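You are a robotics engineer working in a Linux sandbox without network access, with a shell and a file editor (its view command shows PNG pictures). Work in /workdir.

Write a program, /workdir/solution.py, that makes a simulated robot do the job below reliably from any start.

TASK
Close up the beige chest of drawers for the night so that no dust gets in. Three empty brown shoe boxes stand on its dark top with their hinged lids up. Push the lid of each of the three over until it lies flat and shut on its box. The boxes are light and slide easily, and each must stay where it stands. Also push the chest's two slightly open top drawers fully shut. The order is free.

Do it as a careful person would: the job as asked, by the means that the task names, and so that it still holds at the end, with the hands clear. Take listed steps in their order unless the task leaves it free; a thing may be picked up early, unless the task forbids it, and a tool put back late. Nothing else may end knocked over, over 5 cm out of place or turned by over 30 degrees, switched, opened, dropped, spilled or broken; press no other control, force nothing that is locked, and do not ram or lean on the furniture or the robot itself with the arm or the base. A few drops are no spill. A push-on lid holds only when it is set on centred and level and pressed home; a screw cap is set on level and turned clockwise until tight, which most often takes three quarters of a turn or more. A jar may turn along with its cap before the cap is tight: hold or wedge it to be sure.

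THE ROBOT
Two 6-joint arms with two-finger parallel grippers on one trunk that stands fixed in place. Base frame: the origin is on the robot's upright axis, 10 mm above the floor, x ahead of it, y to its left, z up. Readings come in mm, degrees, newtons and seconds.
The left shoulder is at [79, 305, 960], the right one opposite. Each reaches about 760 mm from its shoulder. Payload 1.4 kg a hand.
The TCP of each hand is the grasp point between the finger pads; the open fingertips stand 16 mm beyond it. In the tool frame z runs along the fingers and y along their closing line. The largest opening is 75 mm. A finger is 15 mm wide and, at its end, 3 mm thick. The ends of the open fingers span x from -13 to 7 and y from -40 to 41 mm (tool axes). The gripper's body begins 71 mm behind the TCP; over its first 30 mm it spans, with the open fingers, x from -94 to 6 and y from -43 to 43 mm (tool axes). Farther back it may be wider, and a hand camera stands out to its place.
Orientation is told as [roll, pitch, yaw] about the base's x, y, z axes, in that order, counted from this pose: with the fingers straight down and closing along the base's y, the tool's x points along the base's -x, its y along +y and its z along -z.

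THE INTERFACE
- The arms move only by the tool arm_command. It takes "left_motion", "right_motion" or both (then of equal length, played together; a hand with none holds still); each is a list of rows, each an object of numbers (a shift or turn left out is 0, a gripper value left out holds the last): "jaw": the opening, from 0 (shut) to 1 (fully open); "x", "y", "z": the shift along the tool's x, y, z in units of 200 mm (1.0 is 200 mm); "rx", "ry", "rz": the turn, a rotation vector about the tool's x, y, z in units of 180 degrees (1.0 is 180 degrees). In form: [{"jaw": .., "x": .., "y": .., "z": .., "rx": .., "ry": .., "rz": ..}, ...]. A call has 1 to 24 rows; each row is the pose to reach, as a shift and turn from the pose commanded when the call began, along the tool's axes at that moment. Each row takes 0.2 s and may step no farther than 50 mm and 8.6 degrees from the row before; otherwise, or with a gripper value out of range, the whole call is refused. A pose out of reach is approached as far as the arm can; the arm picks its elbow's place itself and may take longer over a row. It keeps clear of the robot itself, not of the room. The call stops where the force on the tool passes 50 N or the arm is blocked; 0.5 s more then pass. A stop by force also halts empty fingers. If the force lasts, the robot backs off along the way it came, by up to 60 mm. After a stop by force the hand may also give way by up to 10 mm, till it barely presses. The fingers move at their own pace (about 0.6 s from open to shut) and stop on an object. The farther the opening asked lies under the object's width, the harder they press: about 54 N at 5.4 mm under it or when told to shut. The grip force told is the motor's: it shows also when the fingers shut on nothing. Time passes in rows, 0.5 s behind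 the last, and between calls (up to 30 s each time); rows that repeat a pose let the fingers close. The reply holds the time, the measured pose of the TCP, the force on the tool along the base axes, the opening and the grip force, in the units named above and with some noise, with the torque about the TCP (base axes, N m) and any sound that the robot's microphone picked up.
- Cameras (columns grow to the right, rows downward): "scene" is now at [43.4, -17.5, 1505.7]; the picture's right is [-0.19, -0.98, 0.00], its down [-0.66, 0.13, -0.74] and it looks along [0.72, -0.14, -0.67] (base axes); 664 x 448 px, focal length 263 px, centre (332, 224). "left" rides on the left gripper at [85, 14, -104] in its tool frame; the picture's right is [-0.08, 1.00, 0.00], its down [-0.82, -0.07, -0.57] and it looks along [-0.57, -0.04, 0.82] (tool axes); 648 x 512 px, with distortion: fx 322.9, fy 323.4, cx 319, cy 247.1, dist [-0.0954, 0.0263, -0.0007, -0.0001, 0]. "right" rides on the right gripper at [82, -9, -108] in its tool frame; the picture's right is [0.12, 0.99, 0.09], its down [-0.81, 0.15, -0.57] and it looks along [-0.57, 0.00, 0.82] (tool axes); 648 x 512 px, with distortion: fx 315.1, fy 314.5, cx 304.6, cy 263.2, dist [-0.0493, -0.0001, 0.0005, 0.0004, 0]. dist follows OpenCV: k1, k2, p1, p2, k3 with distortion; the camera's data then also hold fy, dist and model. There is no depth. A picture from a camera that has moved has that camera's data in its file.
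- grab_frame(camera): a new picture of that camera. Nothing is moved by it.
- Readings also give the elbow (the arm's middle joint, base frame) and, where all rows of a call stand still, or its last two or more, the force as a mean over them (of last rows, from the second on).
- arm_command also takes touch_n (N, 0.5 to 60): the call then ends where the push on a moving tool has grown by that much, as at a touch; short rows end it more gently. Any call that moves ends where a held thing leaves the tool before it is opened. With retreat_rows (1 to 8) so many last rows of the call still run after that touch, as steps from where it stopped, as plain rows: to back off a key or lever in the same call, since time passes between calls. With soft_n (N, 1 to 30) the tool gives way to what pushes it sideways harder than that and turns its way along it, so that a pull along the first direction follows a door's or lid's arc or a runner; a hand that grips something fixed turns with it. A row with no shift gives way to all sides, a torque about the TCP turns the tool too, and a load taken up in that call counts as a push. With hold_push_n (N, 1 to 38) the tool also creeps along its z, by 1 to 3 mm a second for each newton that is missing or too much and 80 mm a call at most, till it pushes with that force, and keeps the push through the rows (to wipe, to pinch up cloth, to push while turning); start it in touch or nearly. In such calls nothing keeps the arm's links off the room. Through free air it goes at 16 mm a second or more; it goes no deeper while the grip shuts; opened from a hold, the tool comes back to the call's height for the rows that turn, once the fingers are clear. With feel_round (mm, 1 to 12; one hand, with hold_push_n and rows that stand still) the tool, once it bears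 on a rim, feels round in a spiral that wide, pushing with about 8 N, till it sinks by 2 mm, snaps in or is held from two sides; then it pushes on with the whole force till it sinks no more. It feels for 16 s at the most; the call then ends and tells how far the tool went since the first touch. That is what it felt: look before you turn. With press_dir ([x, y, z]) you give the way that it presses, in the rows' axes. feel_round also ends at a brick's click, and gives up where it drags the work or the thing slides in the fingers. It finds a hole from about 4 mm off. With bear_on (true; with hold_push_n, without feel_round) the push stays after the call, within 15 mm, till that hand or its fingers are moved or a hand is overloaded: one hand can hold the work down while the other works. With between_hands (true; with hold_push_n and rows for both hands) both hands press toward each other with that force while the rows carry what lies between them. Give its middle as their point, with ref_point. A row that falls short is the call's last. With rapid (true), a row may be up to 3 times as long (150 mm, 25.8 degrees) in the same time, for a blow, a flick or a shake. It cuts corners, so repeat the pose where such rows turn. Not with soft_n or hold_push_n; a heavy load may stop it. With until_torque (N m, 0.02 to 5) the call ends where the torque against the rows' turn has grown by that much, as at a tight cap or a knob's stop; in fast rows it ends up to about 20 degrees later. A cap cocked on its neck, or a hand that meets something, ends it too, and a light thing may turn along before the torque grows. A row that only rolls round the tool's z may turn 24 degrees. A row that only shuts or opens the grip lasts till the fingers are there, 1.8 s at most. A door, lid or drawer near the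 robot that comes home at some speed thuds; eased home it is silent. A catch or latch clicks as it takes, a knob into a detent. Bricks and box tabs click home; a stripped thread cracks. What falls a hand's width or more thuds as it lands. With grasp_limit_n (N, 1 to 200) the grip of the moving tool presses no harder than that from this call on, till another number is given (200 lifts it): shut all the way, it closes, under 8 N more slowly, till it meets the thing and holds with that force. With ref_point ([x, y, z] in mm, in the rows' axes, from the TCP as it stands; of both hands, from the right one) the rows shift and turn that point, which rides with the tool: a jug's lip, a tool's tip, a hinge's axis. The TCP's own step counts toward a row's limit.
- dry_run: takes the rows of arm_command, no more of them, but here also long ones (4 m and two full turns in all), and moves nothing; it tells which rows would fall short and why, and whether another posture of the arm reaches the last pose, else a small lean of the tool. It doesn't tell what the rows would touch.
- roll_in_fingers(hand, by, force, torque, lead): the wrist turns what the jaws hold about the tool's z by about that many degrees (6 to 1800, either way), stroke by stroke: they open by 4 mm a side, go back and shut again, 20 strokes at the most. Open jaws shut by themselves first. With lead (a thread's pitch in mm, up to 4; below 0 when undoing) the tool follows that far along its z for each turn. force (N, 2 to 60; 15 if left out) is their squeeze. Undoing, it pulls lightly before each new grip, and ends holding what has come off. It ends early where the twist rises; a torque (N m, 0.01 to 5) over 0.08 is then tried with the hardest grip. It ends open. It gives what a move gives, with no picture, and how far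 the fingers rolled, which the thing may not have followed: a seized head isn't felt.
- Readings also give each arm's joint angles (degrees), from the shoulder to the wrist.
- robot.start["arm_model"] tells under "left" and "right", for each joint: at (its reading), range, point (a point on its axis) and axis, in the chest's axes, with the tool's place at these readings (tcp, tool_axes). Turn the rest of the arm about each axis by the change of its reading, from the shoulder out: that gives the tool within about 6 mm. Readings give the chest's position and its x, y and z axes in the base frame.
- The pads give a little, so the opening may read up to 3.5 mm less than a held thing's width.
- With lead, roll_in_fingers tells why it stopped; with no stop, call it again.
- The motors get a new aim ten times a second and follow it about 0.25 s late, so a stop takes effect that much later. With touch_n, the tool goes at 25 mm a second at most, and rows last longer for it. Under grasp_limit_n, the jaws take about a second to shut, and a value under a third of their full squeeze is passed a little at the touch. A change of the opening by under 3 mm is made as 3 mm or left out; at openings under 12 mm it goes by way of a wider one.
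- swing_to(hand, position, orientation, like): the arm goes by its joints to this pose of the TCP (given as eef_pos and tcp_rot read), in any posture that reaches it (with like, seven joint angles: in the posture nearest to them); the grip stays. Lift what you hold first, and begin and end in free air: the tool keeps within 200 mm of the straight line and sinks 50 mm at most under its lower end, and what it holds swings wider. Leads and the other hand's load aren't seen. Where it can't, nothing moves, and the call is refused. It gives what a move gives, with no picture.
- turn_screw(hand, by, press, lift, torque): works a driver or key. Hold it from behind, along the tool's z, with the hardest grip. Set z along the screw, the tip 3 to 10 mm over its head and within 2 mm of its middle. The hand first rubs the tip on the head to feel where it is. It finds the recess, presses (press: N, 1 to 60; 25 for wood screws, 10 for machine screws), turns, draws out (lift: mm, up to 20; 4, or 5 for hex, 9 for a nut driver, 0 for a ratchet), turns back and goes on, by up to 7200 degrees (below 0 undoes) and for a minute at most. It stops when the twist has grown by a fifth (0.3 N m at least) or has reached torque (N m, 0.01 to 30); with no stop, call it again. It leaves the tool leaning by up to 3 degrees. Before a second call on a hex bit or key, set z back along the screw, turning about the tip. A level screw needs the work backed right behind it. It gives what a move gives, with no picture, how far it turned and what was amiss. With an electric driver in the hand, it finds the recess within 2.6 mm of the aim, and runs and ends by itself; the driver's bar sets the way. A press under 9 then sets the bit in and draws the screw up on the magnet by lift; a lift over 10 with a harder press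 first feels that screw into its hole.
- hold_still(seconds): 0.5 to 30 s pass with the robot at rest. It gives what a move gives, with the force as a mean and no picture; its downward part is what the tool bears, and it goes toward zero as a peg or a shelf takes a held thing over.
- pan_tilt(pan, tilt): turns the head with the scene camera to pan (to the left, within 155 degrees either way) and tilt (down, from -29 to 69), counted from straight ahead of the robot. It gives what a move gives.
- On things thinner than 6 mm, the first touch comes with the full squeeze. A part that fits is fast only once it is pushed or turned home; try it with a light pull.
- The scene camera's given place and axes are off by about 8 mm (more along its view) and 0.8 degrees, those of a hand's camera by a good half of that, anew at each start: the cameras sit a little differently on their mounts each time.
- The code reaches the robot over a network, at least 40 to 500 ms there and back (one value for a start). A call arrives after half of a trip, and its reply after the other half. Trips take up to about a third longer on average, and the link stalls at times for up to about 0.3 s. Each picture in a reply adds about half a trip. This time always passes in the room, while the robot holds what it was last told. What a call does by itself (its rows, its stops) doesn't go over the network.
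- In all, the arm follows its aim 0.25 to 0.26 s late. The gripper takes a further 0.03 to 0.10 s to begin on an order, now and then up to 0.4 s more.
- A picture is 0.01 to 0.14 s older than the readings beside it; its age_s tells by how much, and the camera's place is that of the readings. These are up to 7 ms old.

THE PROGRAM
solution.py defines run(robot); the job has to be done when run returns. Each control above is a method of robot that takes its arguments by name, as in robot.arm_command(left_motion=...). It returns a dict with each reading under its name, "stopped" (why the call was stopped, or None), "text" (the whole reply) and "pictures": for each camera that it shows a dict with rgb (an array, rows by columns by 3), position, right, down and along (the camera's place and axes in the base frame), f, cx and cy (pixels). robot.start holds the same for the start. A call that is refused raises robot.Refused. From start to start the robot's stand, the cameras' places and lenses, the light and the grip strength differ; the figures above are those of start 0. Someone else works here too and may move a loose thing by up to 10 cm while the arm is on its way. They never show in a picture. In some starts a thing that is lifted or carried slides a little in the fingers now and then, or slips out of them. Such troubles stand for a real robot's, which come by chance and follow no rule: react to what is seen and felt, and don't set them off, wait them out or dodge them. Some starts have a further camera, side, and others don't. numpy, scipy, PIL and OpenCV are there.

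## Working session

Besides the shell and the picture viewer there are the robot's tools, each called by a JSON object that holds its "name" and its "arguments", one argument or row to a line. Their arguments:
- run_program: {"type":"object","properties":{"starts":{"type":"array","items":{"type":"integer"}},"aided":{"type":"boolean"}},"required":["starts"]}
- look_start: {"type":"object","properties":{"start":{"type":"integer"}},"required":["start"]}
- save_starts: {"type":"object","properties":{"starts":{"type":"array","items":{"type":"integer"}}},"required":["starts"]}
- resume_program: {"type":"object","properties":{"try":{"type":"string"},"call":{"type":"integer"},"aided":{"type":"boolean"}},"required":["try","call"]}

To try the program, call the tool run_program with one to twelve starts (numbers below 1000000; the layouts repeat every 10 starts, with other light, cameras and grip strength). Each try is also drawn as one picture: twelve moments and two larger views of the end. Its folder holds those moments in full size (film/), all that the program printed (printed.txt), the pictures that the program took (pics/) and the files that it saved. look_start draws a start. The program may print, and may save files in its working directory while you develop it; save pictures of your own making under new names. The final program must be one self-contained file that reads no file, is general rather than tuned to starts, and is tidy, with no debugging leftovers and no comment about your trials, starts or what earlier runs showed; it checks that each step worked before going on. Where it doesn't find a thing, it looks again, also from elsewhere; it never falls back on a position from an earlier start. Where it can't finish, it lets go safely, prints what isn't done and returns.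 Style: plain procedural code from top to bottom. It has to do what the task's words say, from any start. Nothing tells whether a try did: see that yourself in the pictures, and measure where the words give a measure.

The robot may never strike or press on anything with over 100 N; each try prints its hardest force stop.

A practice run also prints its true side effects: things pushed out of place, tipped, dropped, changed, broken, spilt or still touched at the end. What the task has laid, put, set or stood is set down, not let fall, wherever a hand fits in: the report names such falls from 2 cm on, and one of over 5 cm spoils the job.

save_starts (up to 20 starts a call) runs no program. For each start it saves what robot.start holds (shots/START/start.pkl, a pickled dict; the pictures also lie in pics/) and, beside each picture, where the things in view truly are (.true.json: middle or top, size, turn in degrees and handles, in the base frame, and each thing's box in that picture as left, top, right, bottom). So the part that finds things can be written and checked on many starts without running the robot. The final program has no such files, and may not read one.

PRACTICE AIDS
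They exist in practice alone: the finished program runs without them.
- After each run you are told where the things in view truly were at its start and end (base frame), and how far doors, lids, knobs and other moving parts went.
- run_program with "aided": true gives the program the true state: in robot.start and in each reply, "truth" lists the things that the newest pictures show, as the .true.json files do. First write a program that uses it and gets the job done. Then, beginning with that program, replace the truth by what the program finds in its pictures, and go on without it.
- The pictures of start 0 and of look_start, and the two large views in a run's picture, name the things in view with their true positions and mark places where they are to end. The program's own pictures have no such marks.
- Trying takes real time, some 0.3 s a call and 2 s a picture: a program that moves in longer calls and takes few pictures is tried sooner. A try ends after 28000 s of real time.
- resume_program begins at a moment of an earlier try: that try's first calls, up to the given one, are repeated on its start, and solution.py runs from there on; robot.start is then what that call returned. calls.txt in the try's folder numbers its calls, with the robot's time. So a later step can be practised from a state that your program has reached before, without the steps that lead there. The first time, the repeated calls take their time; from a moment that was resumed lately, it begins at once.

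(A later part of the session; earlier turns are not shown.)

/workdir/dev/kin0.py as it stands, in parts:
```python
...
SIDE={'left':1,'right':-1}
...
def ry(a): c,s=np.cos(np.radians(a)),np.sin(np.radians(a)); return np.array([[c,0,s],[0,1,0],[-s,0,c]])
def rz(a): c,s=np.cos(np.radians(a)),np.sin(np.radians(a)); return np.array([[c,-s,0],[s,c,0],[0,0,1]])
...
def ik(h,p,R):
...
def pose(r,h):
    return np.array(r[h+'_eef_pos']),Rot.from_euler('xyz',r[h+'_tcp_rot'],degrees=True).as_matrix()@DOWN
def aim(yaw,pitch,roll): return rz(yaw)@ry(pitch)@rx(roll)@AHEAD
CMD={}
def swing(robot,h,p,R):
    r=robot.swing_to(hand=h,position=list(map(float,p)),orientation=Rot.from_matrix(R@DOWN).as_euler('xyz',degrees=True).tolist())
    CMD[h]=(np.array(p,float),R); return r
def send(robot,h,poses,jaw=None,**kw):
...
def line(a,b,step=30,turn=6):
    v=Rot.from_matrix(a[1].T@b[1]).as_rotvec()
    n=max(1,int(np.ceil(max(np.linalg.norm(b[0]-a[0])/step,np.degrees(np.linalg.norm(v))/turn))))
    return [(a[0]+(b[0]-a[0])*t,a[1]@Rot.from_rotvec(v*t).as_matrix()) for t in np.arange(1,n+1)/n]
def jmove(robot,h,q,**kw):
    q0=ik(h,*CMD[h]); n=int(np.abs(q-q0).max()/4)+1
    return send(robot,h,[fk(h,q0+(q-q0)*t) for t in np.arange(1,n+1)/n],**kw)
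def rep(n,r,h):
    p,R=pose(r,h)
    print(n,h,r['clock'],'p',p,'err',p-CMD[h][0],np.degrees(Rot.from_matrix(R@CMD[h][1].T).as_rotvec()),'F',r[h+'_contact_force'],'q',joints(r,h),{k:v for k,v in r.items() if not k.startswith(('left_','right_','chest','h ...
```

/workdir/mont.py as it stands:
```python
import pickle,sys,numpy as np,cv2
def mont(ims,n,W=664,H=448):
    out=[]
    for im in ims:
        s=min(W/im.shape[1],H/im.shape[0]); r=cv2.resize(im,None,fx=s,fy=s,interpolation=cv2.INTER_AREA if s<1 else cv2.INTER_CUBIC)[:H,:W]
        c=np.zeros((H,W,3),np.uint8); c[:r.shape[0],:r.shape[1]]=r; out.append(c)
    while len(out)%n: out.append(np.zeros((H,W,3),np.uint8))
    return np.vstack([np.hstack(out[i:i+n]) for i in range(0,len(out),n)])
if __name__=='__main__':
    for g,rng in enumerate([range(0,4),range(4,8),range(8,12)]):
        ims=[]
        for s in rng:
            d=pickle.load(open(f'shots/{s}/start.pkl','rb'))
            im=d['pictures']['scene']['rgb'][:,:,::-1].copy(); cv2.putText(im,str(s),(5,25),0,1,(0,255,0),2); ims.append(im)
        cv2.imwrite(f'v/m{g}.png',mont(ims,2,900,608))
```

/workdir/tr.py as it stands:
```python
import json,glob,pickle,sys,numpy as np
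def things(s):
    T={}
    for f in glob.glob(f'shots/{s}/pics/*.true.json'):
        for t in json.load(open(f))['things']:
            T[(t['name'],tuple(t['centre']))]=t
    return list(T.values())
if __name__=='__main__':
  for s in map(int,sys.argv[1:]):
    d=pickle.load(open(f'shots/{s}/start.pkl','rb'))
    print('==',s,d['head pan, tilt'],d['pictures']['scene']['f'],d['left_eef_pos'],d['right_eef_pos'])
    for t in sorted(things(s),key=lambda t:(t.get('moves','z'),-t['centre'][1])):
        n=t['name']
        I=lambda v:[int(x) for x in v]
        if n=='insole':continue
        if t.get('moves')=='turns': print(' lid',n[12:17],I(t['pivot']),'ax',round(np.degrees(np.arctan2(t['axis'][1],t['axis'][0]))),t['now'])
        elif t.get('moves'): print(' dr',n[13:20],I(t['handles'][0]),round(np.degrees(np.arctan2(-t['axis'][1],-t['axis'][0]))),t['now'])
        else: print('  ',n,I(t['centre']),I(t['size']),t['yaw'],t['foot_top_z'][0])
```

{"name": "run_program", "arguments": {
  "starts": [8],
  "aided": true
}}

```text
start 8: the program ran to its end; ended at 55 s after 25 calls; force stops 0; side effects: none; picture: runs/005_start8/film.png
truly, at the start (base frame, mm): size thirty-five praia box lid middle [659.0, 182.0, 1172.0], turned to 86.0 degrees (shut 0.0, open 165.0); size thirty-seven praia box lid middle [648.0, -153.0, 1186.0], turned to 100.1 degrees (shut 0.0, open 165.0); size thirty-six praia box lid middle [646.0, -102.0, 1172.0], turned to 96.0 degrees (shut 0.0, open 165.0); insole chest second column first drawer middle [652.0, -240.0, 794.0], slid to 56.8 (shut 0.0, open 398.0); insole chest first column first drawer middle [659.0, 222.0, 794.0], slid to 56.8 (shut 0.0, open 398.0); insole middle [630.0, -353.0, 742.0],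 turned -178.0 degrees; insole middle [632.0, -240.0, 742.0], turned -180.0 degrees; shoe box middle [649.0, -265.0, 1014.0], turned 1.0 degrees; insole middle [641.0, 336.0, 742.0], turned -180.0 degrees; shoe box middle [662.0, 266.0, 1006.0], turned 178.0 degrees; insole middle [639.0, 223.0, 742.0], turned 178.0 degrees; insole middle [634.0, -126.0, 742.0], turned -180.0 degrees; insole middle [637.0, 109.0, 742.0], turned 178.0 degrees; water bottle middle [669.0, -498.0, 1056.0], turned -118.0 degrees
truly, at the end (base frame, mm): size thirty-seven praia box lid middle [648.0, -153.0, 1186.0], turned to 100.1 degrees (shut 0.0, open 165.0); insole chest second column first drawer middle [652.0, -240.0, 794.0], slid to 56.8 (shut 0.0, open 398.0)
truly, parts that move: size thirty-five praia box lid turns from 0 (shut) to 165 (open) degrees: 86 at the start, 86 to 86 on the way, 86 at the end; size thirty-seven praia box lid turns from 0 (shut) to 165 (open) degrees: 100.1 at the start, 100.1 to 100.1 on the way, 100.1 at the end; size thirty-six praia box lid turns from 0 (shut) to 165 (open) degrees: 96 at the start, 96 to 96 on the way, 96 at the end; insole chest second column first drawer slides from 0 (shut) to 398 (open) mm: 56.8 at the start, 56.8 to 56.8 on the way, 56.8 at the end; insole chest first column first drawer slides from 0 (shut) to 398 (open) mm: 56.8 at the start, 56.8 to 56.8 on the way, 56.8 at the end
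[ -0.3   7.3 117.   56.6  -0.4   0.3] [ -0.3   7.3 117.   56.6  -0.4   0.3]
park left 3.5 p [ 251.1  397.7 1198.9] err [ 0.8 -0.2 -4.3] [-0.2  0.6  0.3] F [2.2, -2.0, -2.3] q [ 54.1 -30.4  88.1  75.2 -43.8  34.2] {}
sw left 4.5 p [ 250.9  398.8 1201.9] err [ 0.6  0.9 -1.3] [0.  0.4 0.2] F [1.6, -1.8, -3.1] q [ 54.5 -29.9  87.   75.8 -44.2  34.6] {}
[  0.3   7.9 118.3  53.2   0.4  -0.3] [  0.3   7.8 118.4  53.1   0.4  -0.3]
park right 8.1 p [ 252.6 -396.7 1202. ] err [ 2.3  1.2 -1.2] [ 0.3  0.3 -0. ] F [2.5, 1.6, -0.6] q [-53.6 -30.   87.2  75.4  43.8 -33.8] {}
sw right 9.2 p [ 251.  -399.2 1202.5] err [ 0.7 -1.3 -0.7] [-0.1  0.1 -0.2] F [1.0, 0.0, 0.4] q [-54.7 -30.   87.2  75.6  44.4 -34.7] {}
[-43.5 -27.7 108.1   9.7 -31.5  -0. ]
a left 17.5 p [ 248.1   -0.3 1251.7] err [-1.9 -0.3  1.7] [ 0.2 -0.2 -0.2] F [-0.2, 1.3, 0.1] q [-43.9 -27.7 107.4  10.6 -31.4   0.4] {}
[-35.2 -24.8 111.9   2.9 -39.8 -60. ]
a left 21.8 p [ 249.1    0.9 1253. ] err [-0.9  0.9  3. ] [-0.1 -0.3 -0.1] F [-1.8, -1.1, 3.3] q [-35.1 -24.9 111.4   3.4 -40.  -59.9] {}
[-49.1 -30.4 110.7   9.7 -25.9  30. ]
a left 27.7 p [ 251.8   -0.4 1246.5] err [ 1.8 -0.4 -3.5] [ 0.3  0.6 -0.1] F [0.8, 0.7, -3.8] q [-48.7 -30.1 111.    9.6 -26.4  29.7] {}
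[-54.5 -35.8 125.6   0.2 -20.5 110. ]
a left 33.1 p [ 250.    -0.5 1250. ] err [-0.  -0.5 -0. ] [0.3 0.7 0.2] F [3.0, 0.0, 2.5] q [-54.8 -35.6 125.    1.2 -20.1 109.6] {}
a right 40.9 p [  27.8 -216.5 1308.1] err [ 2.5  0.6 -0.9] [-0.8  0.2 -0.3] F [0.0, 0.2, 0.9] q [ 45.4 -74.4  99.4  46.   29.5  -0.7] {}
a left 48.9 p [ 307.2  300.1 1141.7] err [ 1.1  0.1 -2.5] [ 0.4  0.1 -0.2] F [-0.9, -2.0, -2.3] q [ -0.1 -40.  110.5  49.6   0.1   0.3] {}
```

```bash
cd /workdir; cat > show.py <<'E'
import sys,glob,cv2
from mont import mont
n=int(sys.argv[1]);W=int(sys.argv[2]);fs=sys.argv[3:]
ims=[]
for f in fs:
    im=cv2.imread(f); cv2.putText(im,f.split('/')[1]+'/'+f.split('/')[-1][:-4],(5,18),0,.6,(0,255,0),1); ims.append(im)
H=int(W*max(i.shape[0]/i.shape[1] for i in ims))
cv2.imwrite('v/a.png',mont(ims,n,W,H))
E
ls runs/005_start8/pics/*.png | grep -v /000 | xargs python3 show.py 3 648
```

```text
(no output)
```

View /workdir/v/a.png

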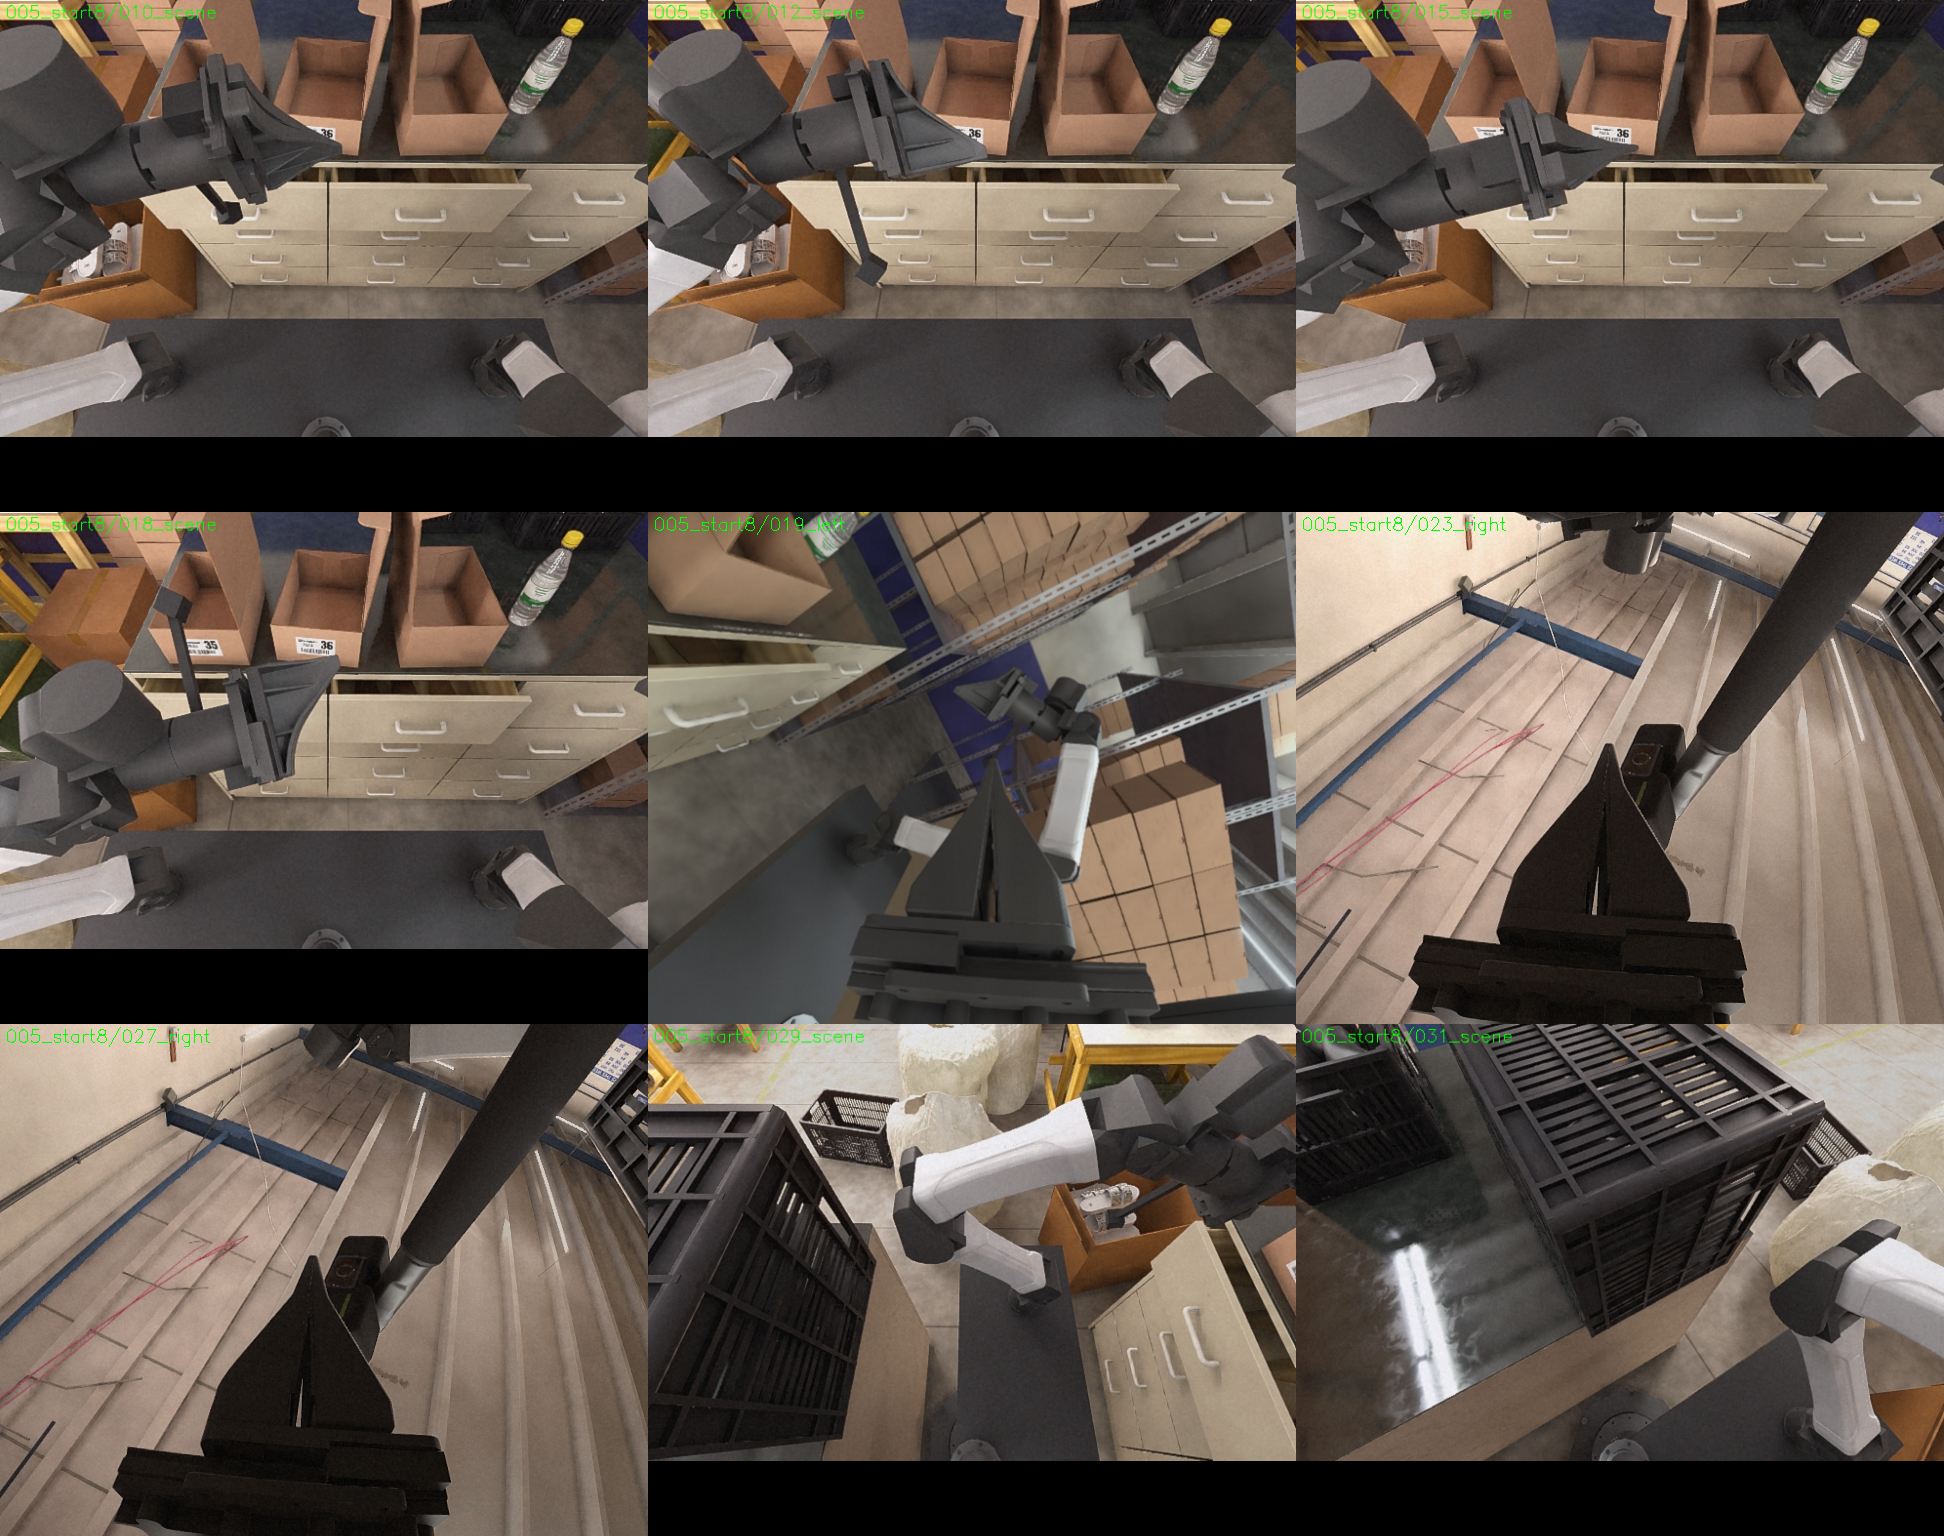

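```bash
cd /workdir; cat > dev/m1.py <<'E'
import json,numpy as np,cv2,sys
sys.path.insert(0,'dev');sys.path.insert(0,'.')
from kin0 import *
from mont import mont
def cam(n): return {k:np.array(v) for k,v in json.load(open(f'runs/005_start8/pics/{n}.json')).items()}
def bp(c,u,v,z):
    d=c['along']+c['right']*(u-c['cx'])/c['f']+c['down']*(v-c['cy'])/c['f']
    return c['position']+d*(z-c['position'][2])/d[2]
k=664/648
c=cam('010_scene');print(c['position'])
print('plate front',bp(c,105*k,318*k,890),bp(c,543*k,319*k,890),'mast',bp(c,325*k,435*k,890),'chest foot',bp(c,330*k,287*k,-10))
c=cam('029_scene');print(c['position'])
print('plate',bp(c,(1062-648)*k,(1246-1024)*k,890),bp(c,(959-648)*k,(1400-1024)*k,890))
print('bench foot',bp(c,(929-648)*k,(1345-1024)*k,-10),bp(c,(922-648)*k,(1455-1024)*k,-10),'top',[bp(c,(870-648)*k,(1225-1024)*k,z) for z in (800,900,955)])
ims=[]
def pr(c,P):
    d=P-c['position'];return np.stack([d@c['right'],d@c['down']],-1)/(d@c['along'])[...,None]*c['f']+[c['cx'],c['cy']],d@c['along']
S=np.array([[-3,0,10,7],[-7,0,-8,11],[-14,0,-28,17],[-18,0,-52,24],[-46,0,-52,24],[-70,0,-66,22],
 [-20,28,-88,24],[-20,-28,-88,24],[-68,28,-88,24],[-68,-28,-88,24],[-44,0,-125,34],[-80,0,-115,24],[-44,0,-166,36],[20,0,-120,10],[50,0,-117,10],[88,0,-113,20]])
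for n,roll in zip(['010','012','015','018'],[0,-60,30,110]):
    c=cam(n+'_scene');im=cv2.imread(f'runs/005_start8/pics/{n}_scene.png');im=cv2.resize((255*(im/255)**.7).astype('u1'),None,fx=2,fy=2)
    p,R=np.array([250,0,1250.]),aim(-75,0,roll)
    uv,z=pr(c,S[:,:3]@R.T+p)
    for a,b,r in zip(uv,z,S[:,3]): cv2.circle(im,tuple((a*2).astype(int)),int(2*r*c['f']/b),(0,255,0),1)
    q=ik('left',p,R)
    R4=rz(q[0])@ry(q[1]+q[2]-90+q[3]);w=p-R@[44,0,166.3]
    for o,r in [([0,0,68],44),([-74,0,0],44),([-40,0,40],30)]:
        a,b=pr(c,w+R4@o);cv2.circle(im,tuple((a*2).astype(int)),int(2*r*c['f']/b),(0,255,255),1)
    ims.append(im[:680,:800])
cv2.imwrite('v/a.png',mont(ims,2,700,595))
E
python3 dev/m1.py
```

```text
[  26.    -0.  1480.6]
plate front [152.6 410.7 890. ] [ 151.2 -410.   890. ] mast [-27.1  -1.6 890. ] chest foot [496.3 -29.7 -10. ]
[ -45.8   72.  1480.6]
plate [154.2 405.2 890. ] [-68.1 102.1 890. ]
bench foot [-247.6  379.   -10. ] [-246.7  -48.2  -10. ] top [array([-315.6,  521.2,  800. ]), array([-275.9,  455.2,  900. ]), array([-254.1,  418.9,  955. ])]
```

View /workdir/v/a.png

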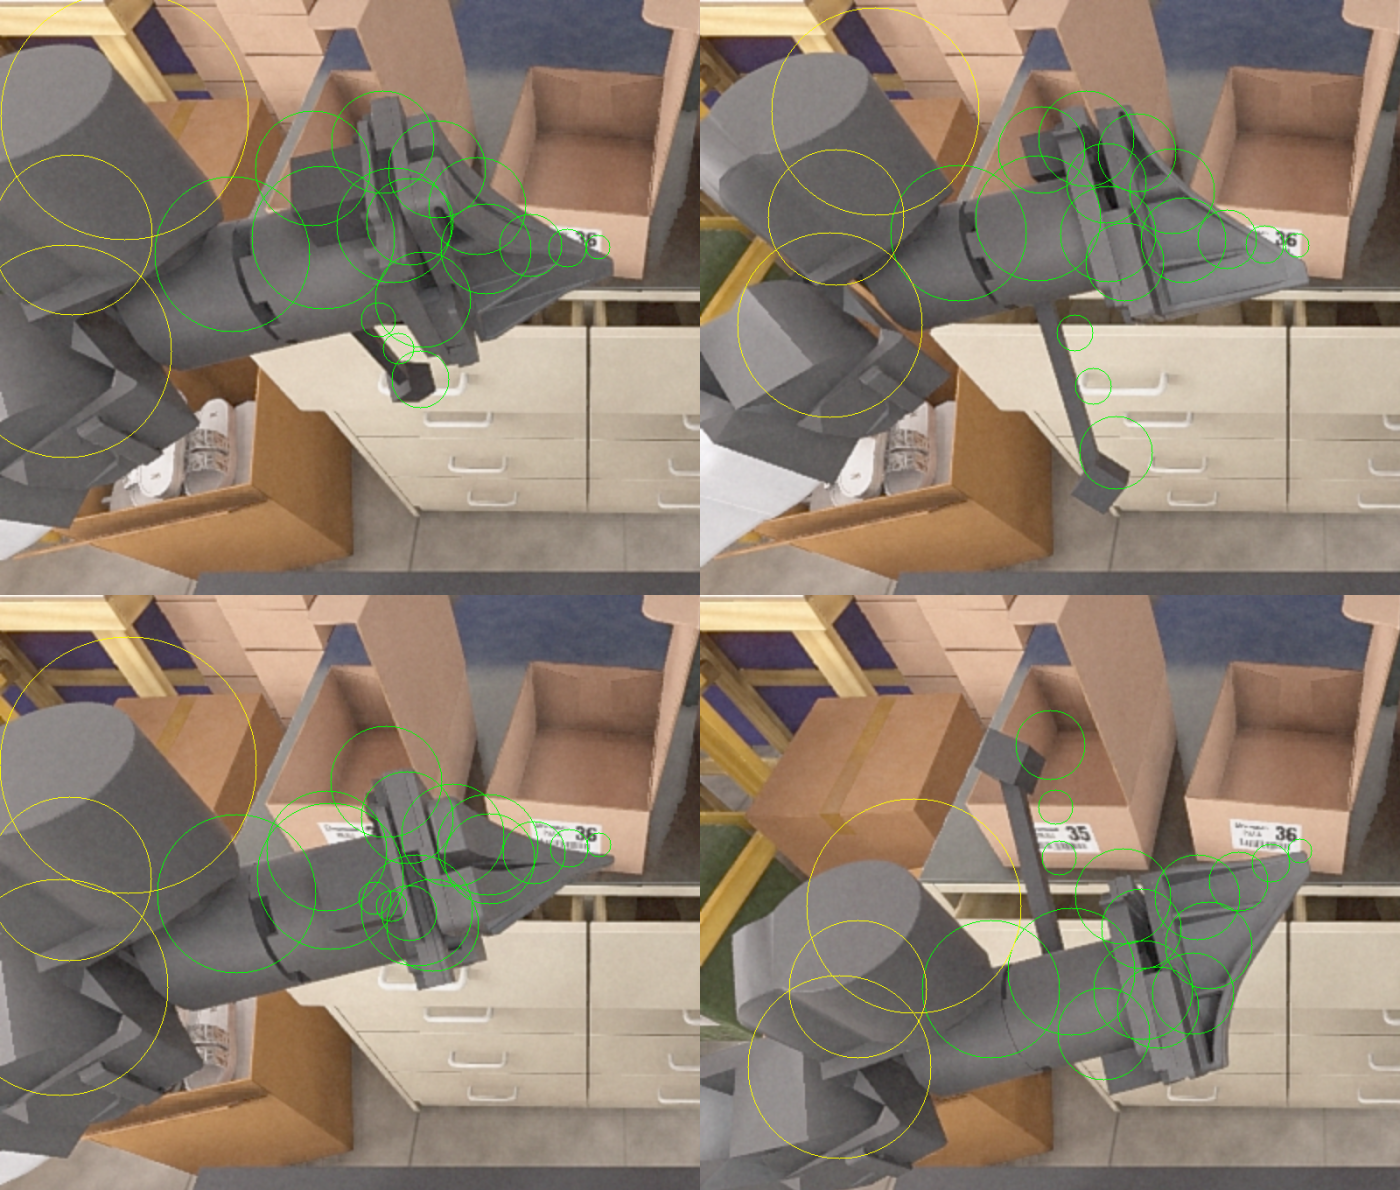

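```bash
cd /workdir; cat dev/kin0.py > solution.py; cat >> solution.py <<'E'
def th(r):
    t=r['truth']
    return t['things'] if isinstance(t,dict) else t
def state(r,name):
    l=[t for t in th(r) if name in t['name']][0]
    return l
def run(robot):
    for h in SIDE:
        CMD[h]=pose(robot.start,h)
        r=jmove(robot,h,np.array([SIDE[h]*55.,-30,87,76,-SIDE[h]*45,SIDE[h]*35]),jaw=0)
        r=swing(robot,h,*CMD[h])
    r=robot.grab_frame(camera='scene')
    s=state(r,'first column')['shut_open'][1]/420
    for name,h,sg in [('five','left',1),('seven','right',-1),('six','right',1)]:
        l=state(r,name);print(l)
        ax=np.array(l['axis'])*sg;ax/=np.linalg.norm(ax);sd=np.cross([0,0,1],ax)*sg;yaw=np.degrees(np.arctan2(ax[1],ax[0]))
        def P(x,rad,a,pitch):
            R=aim(yaw,pitch,0)
            return np.array(l['pivot'])+ax*(x-150*s)+rad*(sd*np.cos(np.radians(a))+np.array([0,0,1])*np.sin(np.radians(a)))-R@[0,0,16],R
        a0=l['now']+7;rad=170*s
        r=jmove(robot,h,ik(h,*P(-60,rad,a0,20)));rep('pre',r,h)
        robot.grab_frame(camera=h);robot.grab_frame(camera='scene')
        r=send(robot,h,line(CMD[h],P(40,rad,a0,20),15))
        for a in [80,65,50,35,20,10,5,2,0,-2,-4]:
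            r=send(robot,h,line(CMD[h],P(40,rad,a,20+(90-a)/5),8))
            t=state(r,name);print(a,t['now'],t['pivot'],t['axis'],r[h+'_contact_force'],pose(r,h)[0]-CMD[h][0],[v for k,v in r.items() if 'sound' in k or 'heard' in k])
            if a in(50,-4): robot.grab_frame(camera='scene')
        r=send(robot,h,line(CMD[h],(CMD[h][0]+[0,0,40],CMD[h][1])))
        r=send(robot,h,line(CMD[h],(CMD[h][0]+[-130,0,0],CMD[h][1])))
        robot.grab_frame(camera=h)
        r=jmove(robot,h,np.array([SIDE[h]*55.,-30,87,76,-SIDE[h]*45,SIDE[h]*35]),jaw=0)
        r=robot.grab_frame(camera='scene')
        print(state(r,name))
E
```

```text
(no output)
```

{"name": "run_program", "arguments": {
  "starts": [8],
  "aided": true
}}

```text
start 8: the program crashed; ended at 108 s after 70 calls; force stops 0; side effects: none; picture: runs/006_start8/film.png
truly, at the start (base frame, mm): size thirty-five praia box lid middle [659.0, 182.0, 1172.0], turned to 86.0 degrees (shut 0.0, open 165.0); size thirty-seven praia box lid middle [648.0, -153.0, 1186.0], turned to 100.1 degrees (shut 0.0, open 165.0); size thirty-six praia box lid middle [646.0, -102.0, 1172.0], turned to 96.0 degrees (shut 0.0, open 165.0); insole chest second column first drawer middle [652.0, -240.0, 794.0], slid to 56.8 (shut 0.0, open 398.0); insole chest first column first drawer middle [659.0, 222.0, 794.0], slid to 56.8 (shut 0.0, open 398.0); insole middle [630.0, -353.0, 742.0], turned -178.0 degrees; insole middle [632.0, -240.0, 742.0], turned -180.0 degrees; shoe box middle [649.0, -265.0, 1014.0], turned 1.0 degrees; insole middle [641.0, 336.0, 742.0], turned -180.0 degrees; shoe box middle [662.0, 266.0, 1006.0], turned 178.0 degrees; insole middle [639.0, 223.0, 742.0], turned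 178.0 degrees; insole middle [634.0, -126.0, 742.0], turned -180.0 degrees; insole middle [637.0, 109.0, 742.0], turned 178.0 degrees; water bottle middle [669.0, -498.0, 1056.0], turned -118.0 degrees
truly, at the end (base frame, mm): size thirty-five praia box lid middle [664.0, 292.0, 1061.0], turned to 2.6 degrees (shut 0.0, open 165.0); size thirty-seven praia box lid middle [649.0, -283.0, 1071.0], turned to -0.0 degrees (shut 0.0, open 165.0); size thirty-six praia box lid middle [662.0, 17.0, 1084.0], turned to 14.6 degrees (shut 0.0, open 165.0); insole chest second column first drawer middle [652.0, -240.0, 794.0], slid to 56.8 (shut 0.0, open 398.0); insole chest first column first drawer middle [659.0, 222.0, 794.0], slid to 56.8 (shut 0.0, open 398.0); shoe box middle [660.0, 2.0, 1006.0], turned 172.0 degrees; shoe box middle [649.0, -266.0, 1014.0], turned 1.0 degrees; shoe box middle [662.0, 275.0, 1006.0], turned 175.0 degrees; insole middle [634.0, -126.0, 742.0], turned -180.0 degrees; insole middle [637.0, 109.0, 742.0], turned 178.0 degrees
truly, parts that move: size thirty-five praia box lid turns from 0 (shut) to 165 (open) degrees: 86 at the start, 2.6 to 86 on the way, 2.6 at the end; size thirty-seven praia box lid turns from 0 (shut) to 165 (open) degrees: 100.1 at the start, -0 to 100.1 on the way, -0 at the end; size thirty-six praia box lid turns from 0 (shut) to 165 (open) degrees: 96 at the start, 14.6 to 96 on the way, 14.6 at the end; insole chest second column first drawer slides from 0 (shut) to 398 (open) mm: 56.8 at the start, 56.8 to 56.8 on the way, 56.8 at the end; insole chest first column first drawer slides from 0 (shut) to 398 (open) mm: 56.8 at the start, 56.8 to 56.8 on the way, 56.8 at the end
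  0.3 29.2] []
{'name': 'size thirty-seven praia box lid', 'centre': [649.0, -283.0, 1071.0], 'handles': [[651.0, -365.0, 1048.0]], 'moves': 'turns', 'axis': [-1.0, -0.02, 0.0], 'pivot': [647.0, -170.0, 1075.0], 'now': -0.0, 'shut_open': [0.0, 165.0]}
{'name': 'size thirty-six praia box lid', 'centre': [646.0, -102.0, 1172.0], 'handles': [[648.0, -87.0, 1255.0]], 'moves': 'turns', 'axis': [0.99, -0.13, 0.0], 'pivot': [647.0, -93.0, 1059.0], 'now': 96.0, 'shut_open': [0.0, 165.0]}
pre right 85.0 p [ 424.9 -102.2 1221.7] err [-2.1 -1.5  0.3] [-0.2  0.4  0.5] F [0.0, -1.0, 0.9] q [ 43.7   3.2  68.2  49.  -46.5  22.8] {}
80 84.1 [647.0, -93.0, 1059.0] [0.99, -0.13, 0.0] [-2.6, -2.9, -0.6] [ -3.6 -25.3   3.7] []
65 83.9 [647.0, -93.0, 1059.0] [0.99, -0.13, 0.0] [-2.8, -3.0, -2.8] [ -9.5 -64.2  14. ] []
50 79.1 [647.0, -93.0, 1059.0] [0.99, -0.13, 0.0] [-1.9, -1.4, -2.7] [-12.2 -91.6  23.1] []
35 78.2 [647.0, -93.0, 1059.0] [0.99, -0.13, 0.0] [1.8, -0.3, 1.9] [ -17.3 -112.2   51.7] []
20 63.7 [647.0, -93.0, 1059.0] [0.99, -0.14, 0.0] [2.4, 0.3, 1.8] [ -10.9 -113.2   45.8] []
10 49.1 [647.0, -93.0, 1059.0] [0.99, -0.14, 0.0] [5.3, 4.5, 4.3] [  -6.2 -111.5   44.7] []
5 41.4 [647.0, -93.0, 1059.0] [0.99, -0.14, 0.0] [4.9, 3.5, 5.3] [  -5.3 -111.    47.3] []
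2 30.5 [647.0, -93.0, 1059.0] [0.99, -0.14, 0.0] [-8.8, -7.2, -7.1] [  -5.9 -110.1   43.8] []
0 21.7 [647.0, -93.0, 1059.0] [0.99, -0.14, 0.0] [-0.1, 1.9, 0.2] [  -3.2 -109.5   39.7] []
-2 21.6 [647.0, -92.0, 1059.0] [0.99, -0.14, 0.0] [7.1, 7.0, 5.2] [  -4.9 -109.8   45.4] []
-4 14.6 [647.0, -93.0, 1059.0] [0.99, -0.14, 0.0] [1.7, 2.4, 1.3] [  -2.7 -109.7   43.3] []
solution.py:24: RuntimeWarning: invalid value encountered in arccos
  q2=np.degrees(np.arctan2(r,z)-np.arccos((264**2+d*d-F*F)/(2*264*d)))
solution.py:25: RuntimeWarning: invalid value encountered in arccos
  q3=180-np.degrees(np.arccos((264**2+F*F-d*d)/(2*264*F)))+np.degrees(np.arctan2(60,245))
Traceback (most recent call last):
  File "solution.py", line 89, in run
    r=jmove(robot,h,np.array([SIDE[h]*55.,-30,87,76,-SIDE[h]*45,SIDE[h]*35]),jaw=0)
  File "solution.py", line 54, in jmove
    q0=ik(h,*CMD[h]); n=int(np.abs(q-q0).max()/4)+1
                        ~~~^^^^^^^^^^^^^^^^^^^^^^
ValueError: cannot convert float NaN to integer
```

```bash
cd /workdir; head -28 runs/006_start8/printed.txt | cut -c1-200; ls runs/006_start8/pics/*.png | grep -v /000 | head -12| xargs python3 show.py 4 480
```

```text
{'name': 'size thirty-five praia box lid', 'centre': [659.0, 182.0, 1172.0], 'handles': [[660.0, 211.0, 1251.0]], 'moves': 'turns', 'axis': [1.0, -0.03, 0.0], 'pivot': [658.0, 171.0, 1059.0], 'now': 8
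pre left 14.8 p [ 439.2  171.  1220.4] err [-1.5  1.9 -4.9] [ 0.8  0.7 -0.5] F [-1.6, 2.6, -4.1] q [-27.6  -7.9  81.3  39.3  23.9  -8.8] {}
80 81.4 [658.0, 173.0, 1059.0] [1.0, -0.04, 0.0] [-1.5, -1.1, -1.3] [ 1.1 -3.6 -2. ] []
65 70.4 [656.0, 177.0, 1059.0] [1.0, -0.07, 0.0] [-2.2, -2.0, -0.6] [ 2.5 -3.3  1. ] []
50 58.1 [655.0, 179.0, 1059.0] [1.0, -0.08, 0.0] [2.3, -0.7, 2.8] [ 0.9 -3.5  4.3] []
35 43.5 [654.0, 180.0, 1059.0] [1.0, -0.09, 0.0] [0.1, -1.1, -0.9] [ 0.8 -3.6  5.4] []
20 26.6 [654.0, 180.0, 1059.0] [1.0, -0.09, 0.0] [-5.5, -1.0, -5.2] [ 0.5 -2.2  2.3] []
10 17.1 [654.0, 180.0, 1059.0] [1.0, -0.09, 0.0] [-3.4, -0.6, -1.1] [-0.1 -1.1  5.6] []
5 12.5 [654.0, 180.0, 1059.0] [1.0, -0.09, 0.0] [-0.8, -0.1, 1.9] [-0.5 -2.   7.3] []
2 9.3 [654.0, 180.0, 1059.0] [1.0, -0.09, 0.0] [-0.1, -0.7, 2.5] [-0.2 -0.7  7.5] []
0 6.1 [654.0, 180.0, 1059.0] [1.0, -0.09, 0.0] [3.3, 0.1, 3.9] [-0.4 -1.   5.1] []
-2 4.8 [654.0, 180.0, 1059.0] [1.0, -0.09, 0.0] [-2.8, -0.7, -0.9] [-0.3 -1.4  7.1] []
-4 2.7 [654.0, 180.0, 1059.0] [1.0, -0.09, 0.0] [-3.7, -0.1, -1.4] [-0.9 -0.9  7.2] []
{'name': 'size thirty-five praia box lid', 'centre': [664.0, 292.0, 1061.0], 'handles': [[671.0, 374.0, 1042.0]], 'moves': 'turns', 'axis': [1.0, -0.09, 0.0], 'pivot': [654.0, 180.0, 1059.0], 'now': 2
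{'name': 'size thirty-seven praia box lid', 'centre': [648.0, -153.0, 1186.0], 'handles': [[648.0, -162.0, 1270.0]], 'moves': 'turns', 'axis': [-1.0, -0.01, 0.0], 'pivot': [648.0, -170.0, 1075.0], 'no
pre right 48.7 p [ 429.5 -126.5 1230.1] err [-0.9 -1.7 -4.3] [-0.4  0.8  0.1] F [0.9, -0.8, 0.9] q [ 36.9  -2.4  73.   44.6 -33.6  14.2] {}
80 76.2 [647.0, -170.0, 1075.0] [-1.0, -0.02, 0.0] [1.5, 2.0, 2.7] [ 4.   4.2 -5.7] []
65 61.6 [647.0, -170.0, 1075.0] [-1.0, -0.02, 0.0] [6.0, 2.7, 6.8] [ 3.   2.6 -3. ] []
50 44.8 [647.0, -170.0, 1075.0] [-1.0, -0.02, 0.0] [0.9, 1.8, -0.1] [ 2.   2.5 -2. ] []
35 29.5 [647.0, -170.0, 1075.0] [-1.0, -0.02, 0.0] [4.1, 1.4, 3.3] [0.8 2.  1.8] []
20 14.6 [647.0, -170.0, 1075.0] [-1.0, -0.02, 0.0] [-4.6, -0.3, -3.0] [-0.2  0.7  3.9] []
10 3.2 [647.0, -170.0, 1075.0] [-1.0, -0.02, 0.0] [2.3, -0.1, 3.0] [0.1 0.9 0.9] []
5 -0.0 [647.0, -170.0, 1075.0] [-1.0, -0.02, 0.0] [3.3, -0.4, 4.3] [2.2 1.2 5.7] ['thud']
2 -0.0 [647.0, -170.0, 1075.0] [-1.0, -0.02, 0.0] [4.2, 0.0, 5.0] [ 6.7  1.4 13.6] []
0 -0.0 [647.0, -170.0, 1075.0] [-1.0, -0.02, 0.0] [3.8, 0.4, 4.8] [ 9.   0.5 19. ] []
-2 -0.0 [647.0, -170.0, 1075.0] [-1.0, -0.02, 0.0] [2.0, 0.0, 3.6] [11.3  0.8 23.9] []
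-4 -0.0 [647.0, -170.0, 1075.0] [-1.0, -0.02, 0.0] [-4.1, 1.5, -0.5] [11.8  0.3 29.2] []
{'name': 'size thirty-seven praia box lid', 'centre': [649.0, -283.0, 1071.0], 'handles': [[651.0, -365.0, 1048.0]], 'moves': 'turns', 'axis': [-1.0, -0.02, 0.0], 'pivot': [647.0, -170.0, 1075.0], 'no
```

View /workdir/v/a.png

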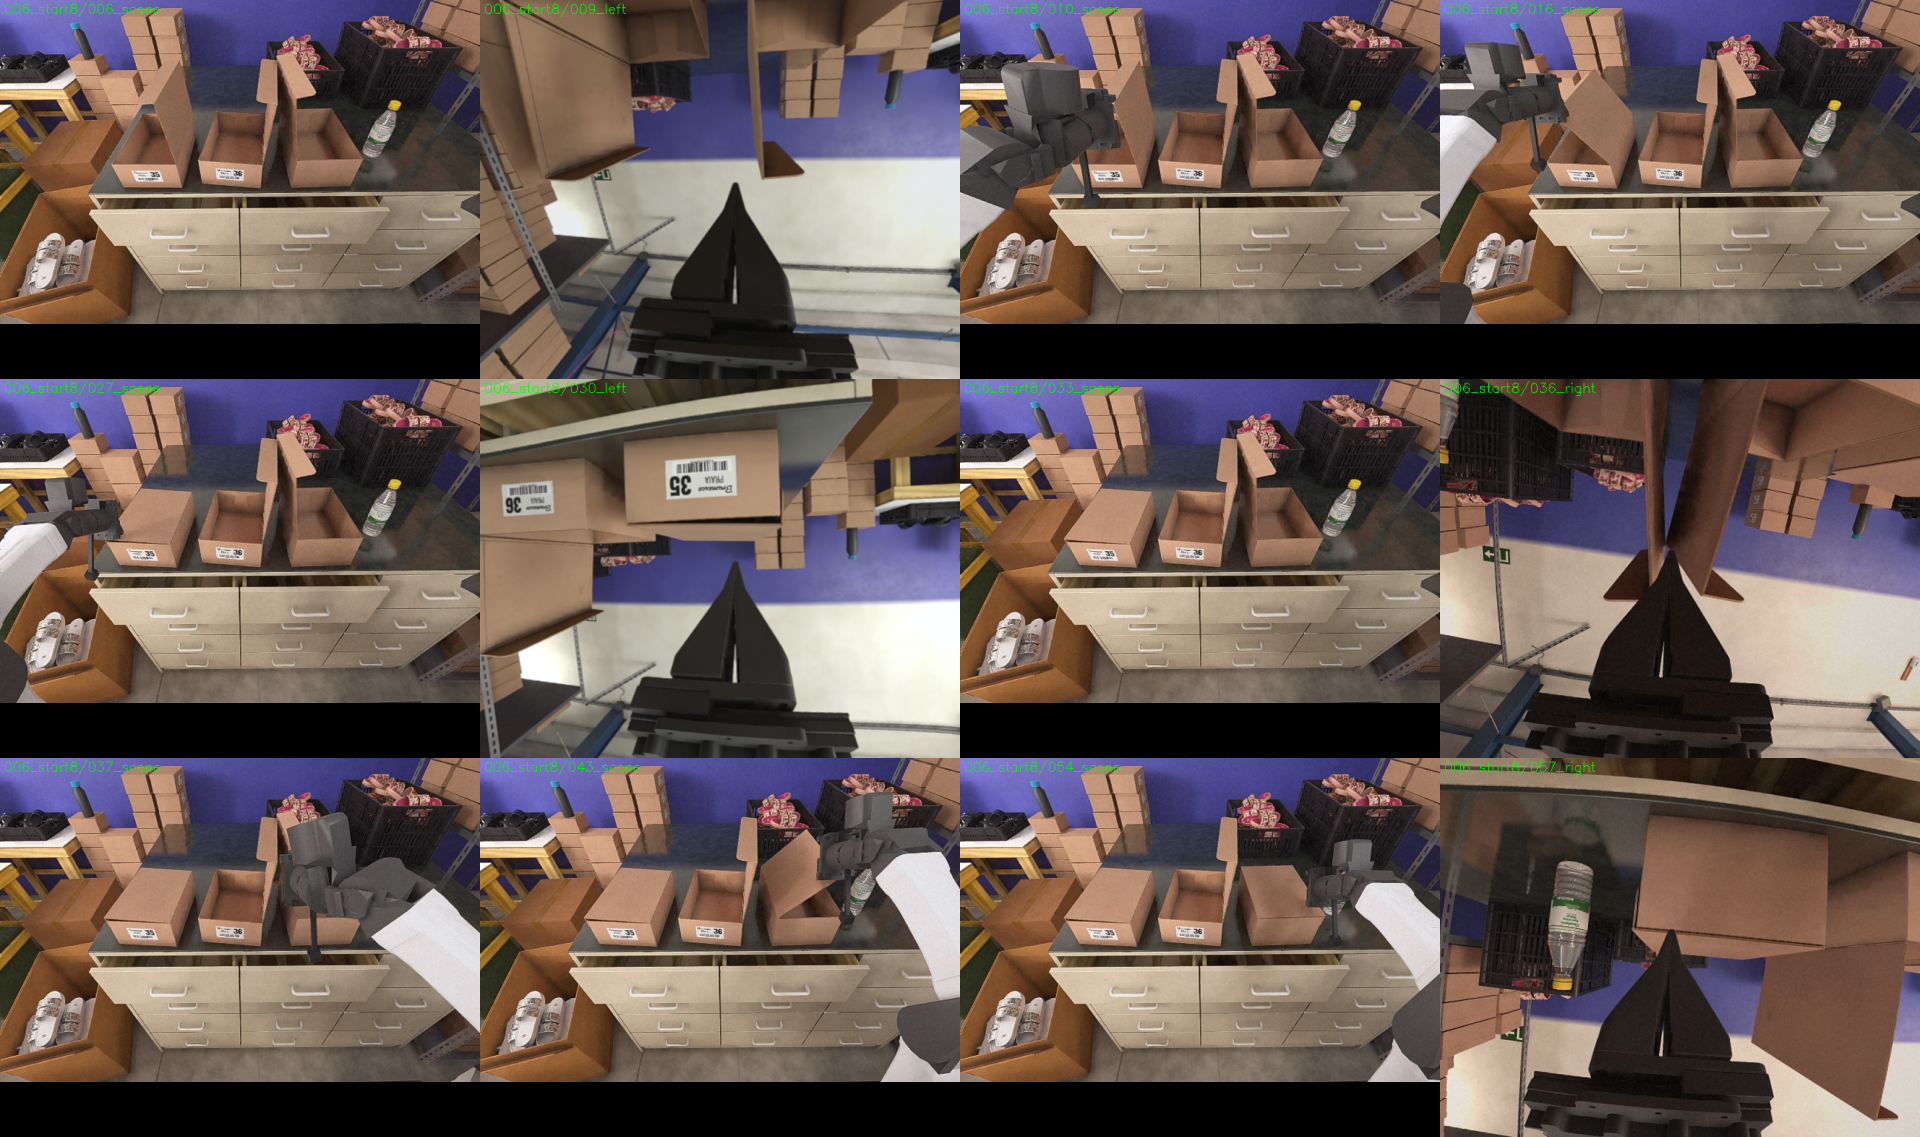

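```bash
cd /workdir; cat > dev/m2.py <<'E'
import sys;sys.path[:0]=['dev','.']
from kin0 import *
from tr import things
from mont import mont
def frame(s):
    T=things(s)
    d1=[t for t in T if 'first column first' in t['name']][0]
    d2=[t for t in T if 'second column first' in t['name']][0]
    h1=np.array(d1['handles'][0]);h2=np.array(d2['handles'][0])
    v=h1-h2+np.array(d1['centre'])-d2['centre'];v/=np.linalg.norm(v);u=np.array([v[1],-v[0],0])
    sc=d1['shut_open'][1]/420
    o=(h1+h2)/2+u*d1['now'];o[2]=[t for t in T if t['name']=='shoe box'][0]['foot_top_z'][0]
    return o,u,v,sc,(h1[2]-o[2])/sc
if __name__=='__main__':
  ims=[]
  for s in [9,2]:
    o,u,v,sc,hz=frame(s);print(hz)
    c=pickle.load(open(f'shots/{s}/start.pkl','rb'))['pictures']['scene']
    im=c['rgb'][:,:,::-1]
    ims.append(cv2.resize(im[230:410,60:520] if s==9 else im[175:355,70:530],None,fx=4,fy=4,interpolation=cv2.INTER_CUBIC))
  cv2.imwrite('v/a.png',np.vstack(ims))
E
python3 dev/m2.py
```

```text
-126.41791044776119
-126.10421836228288
```

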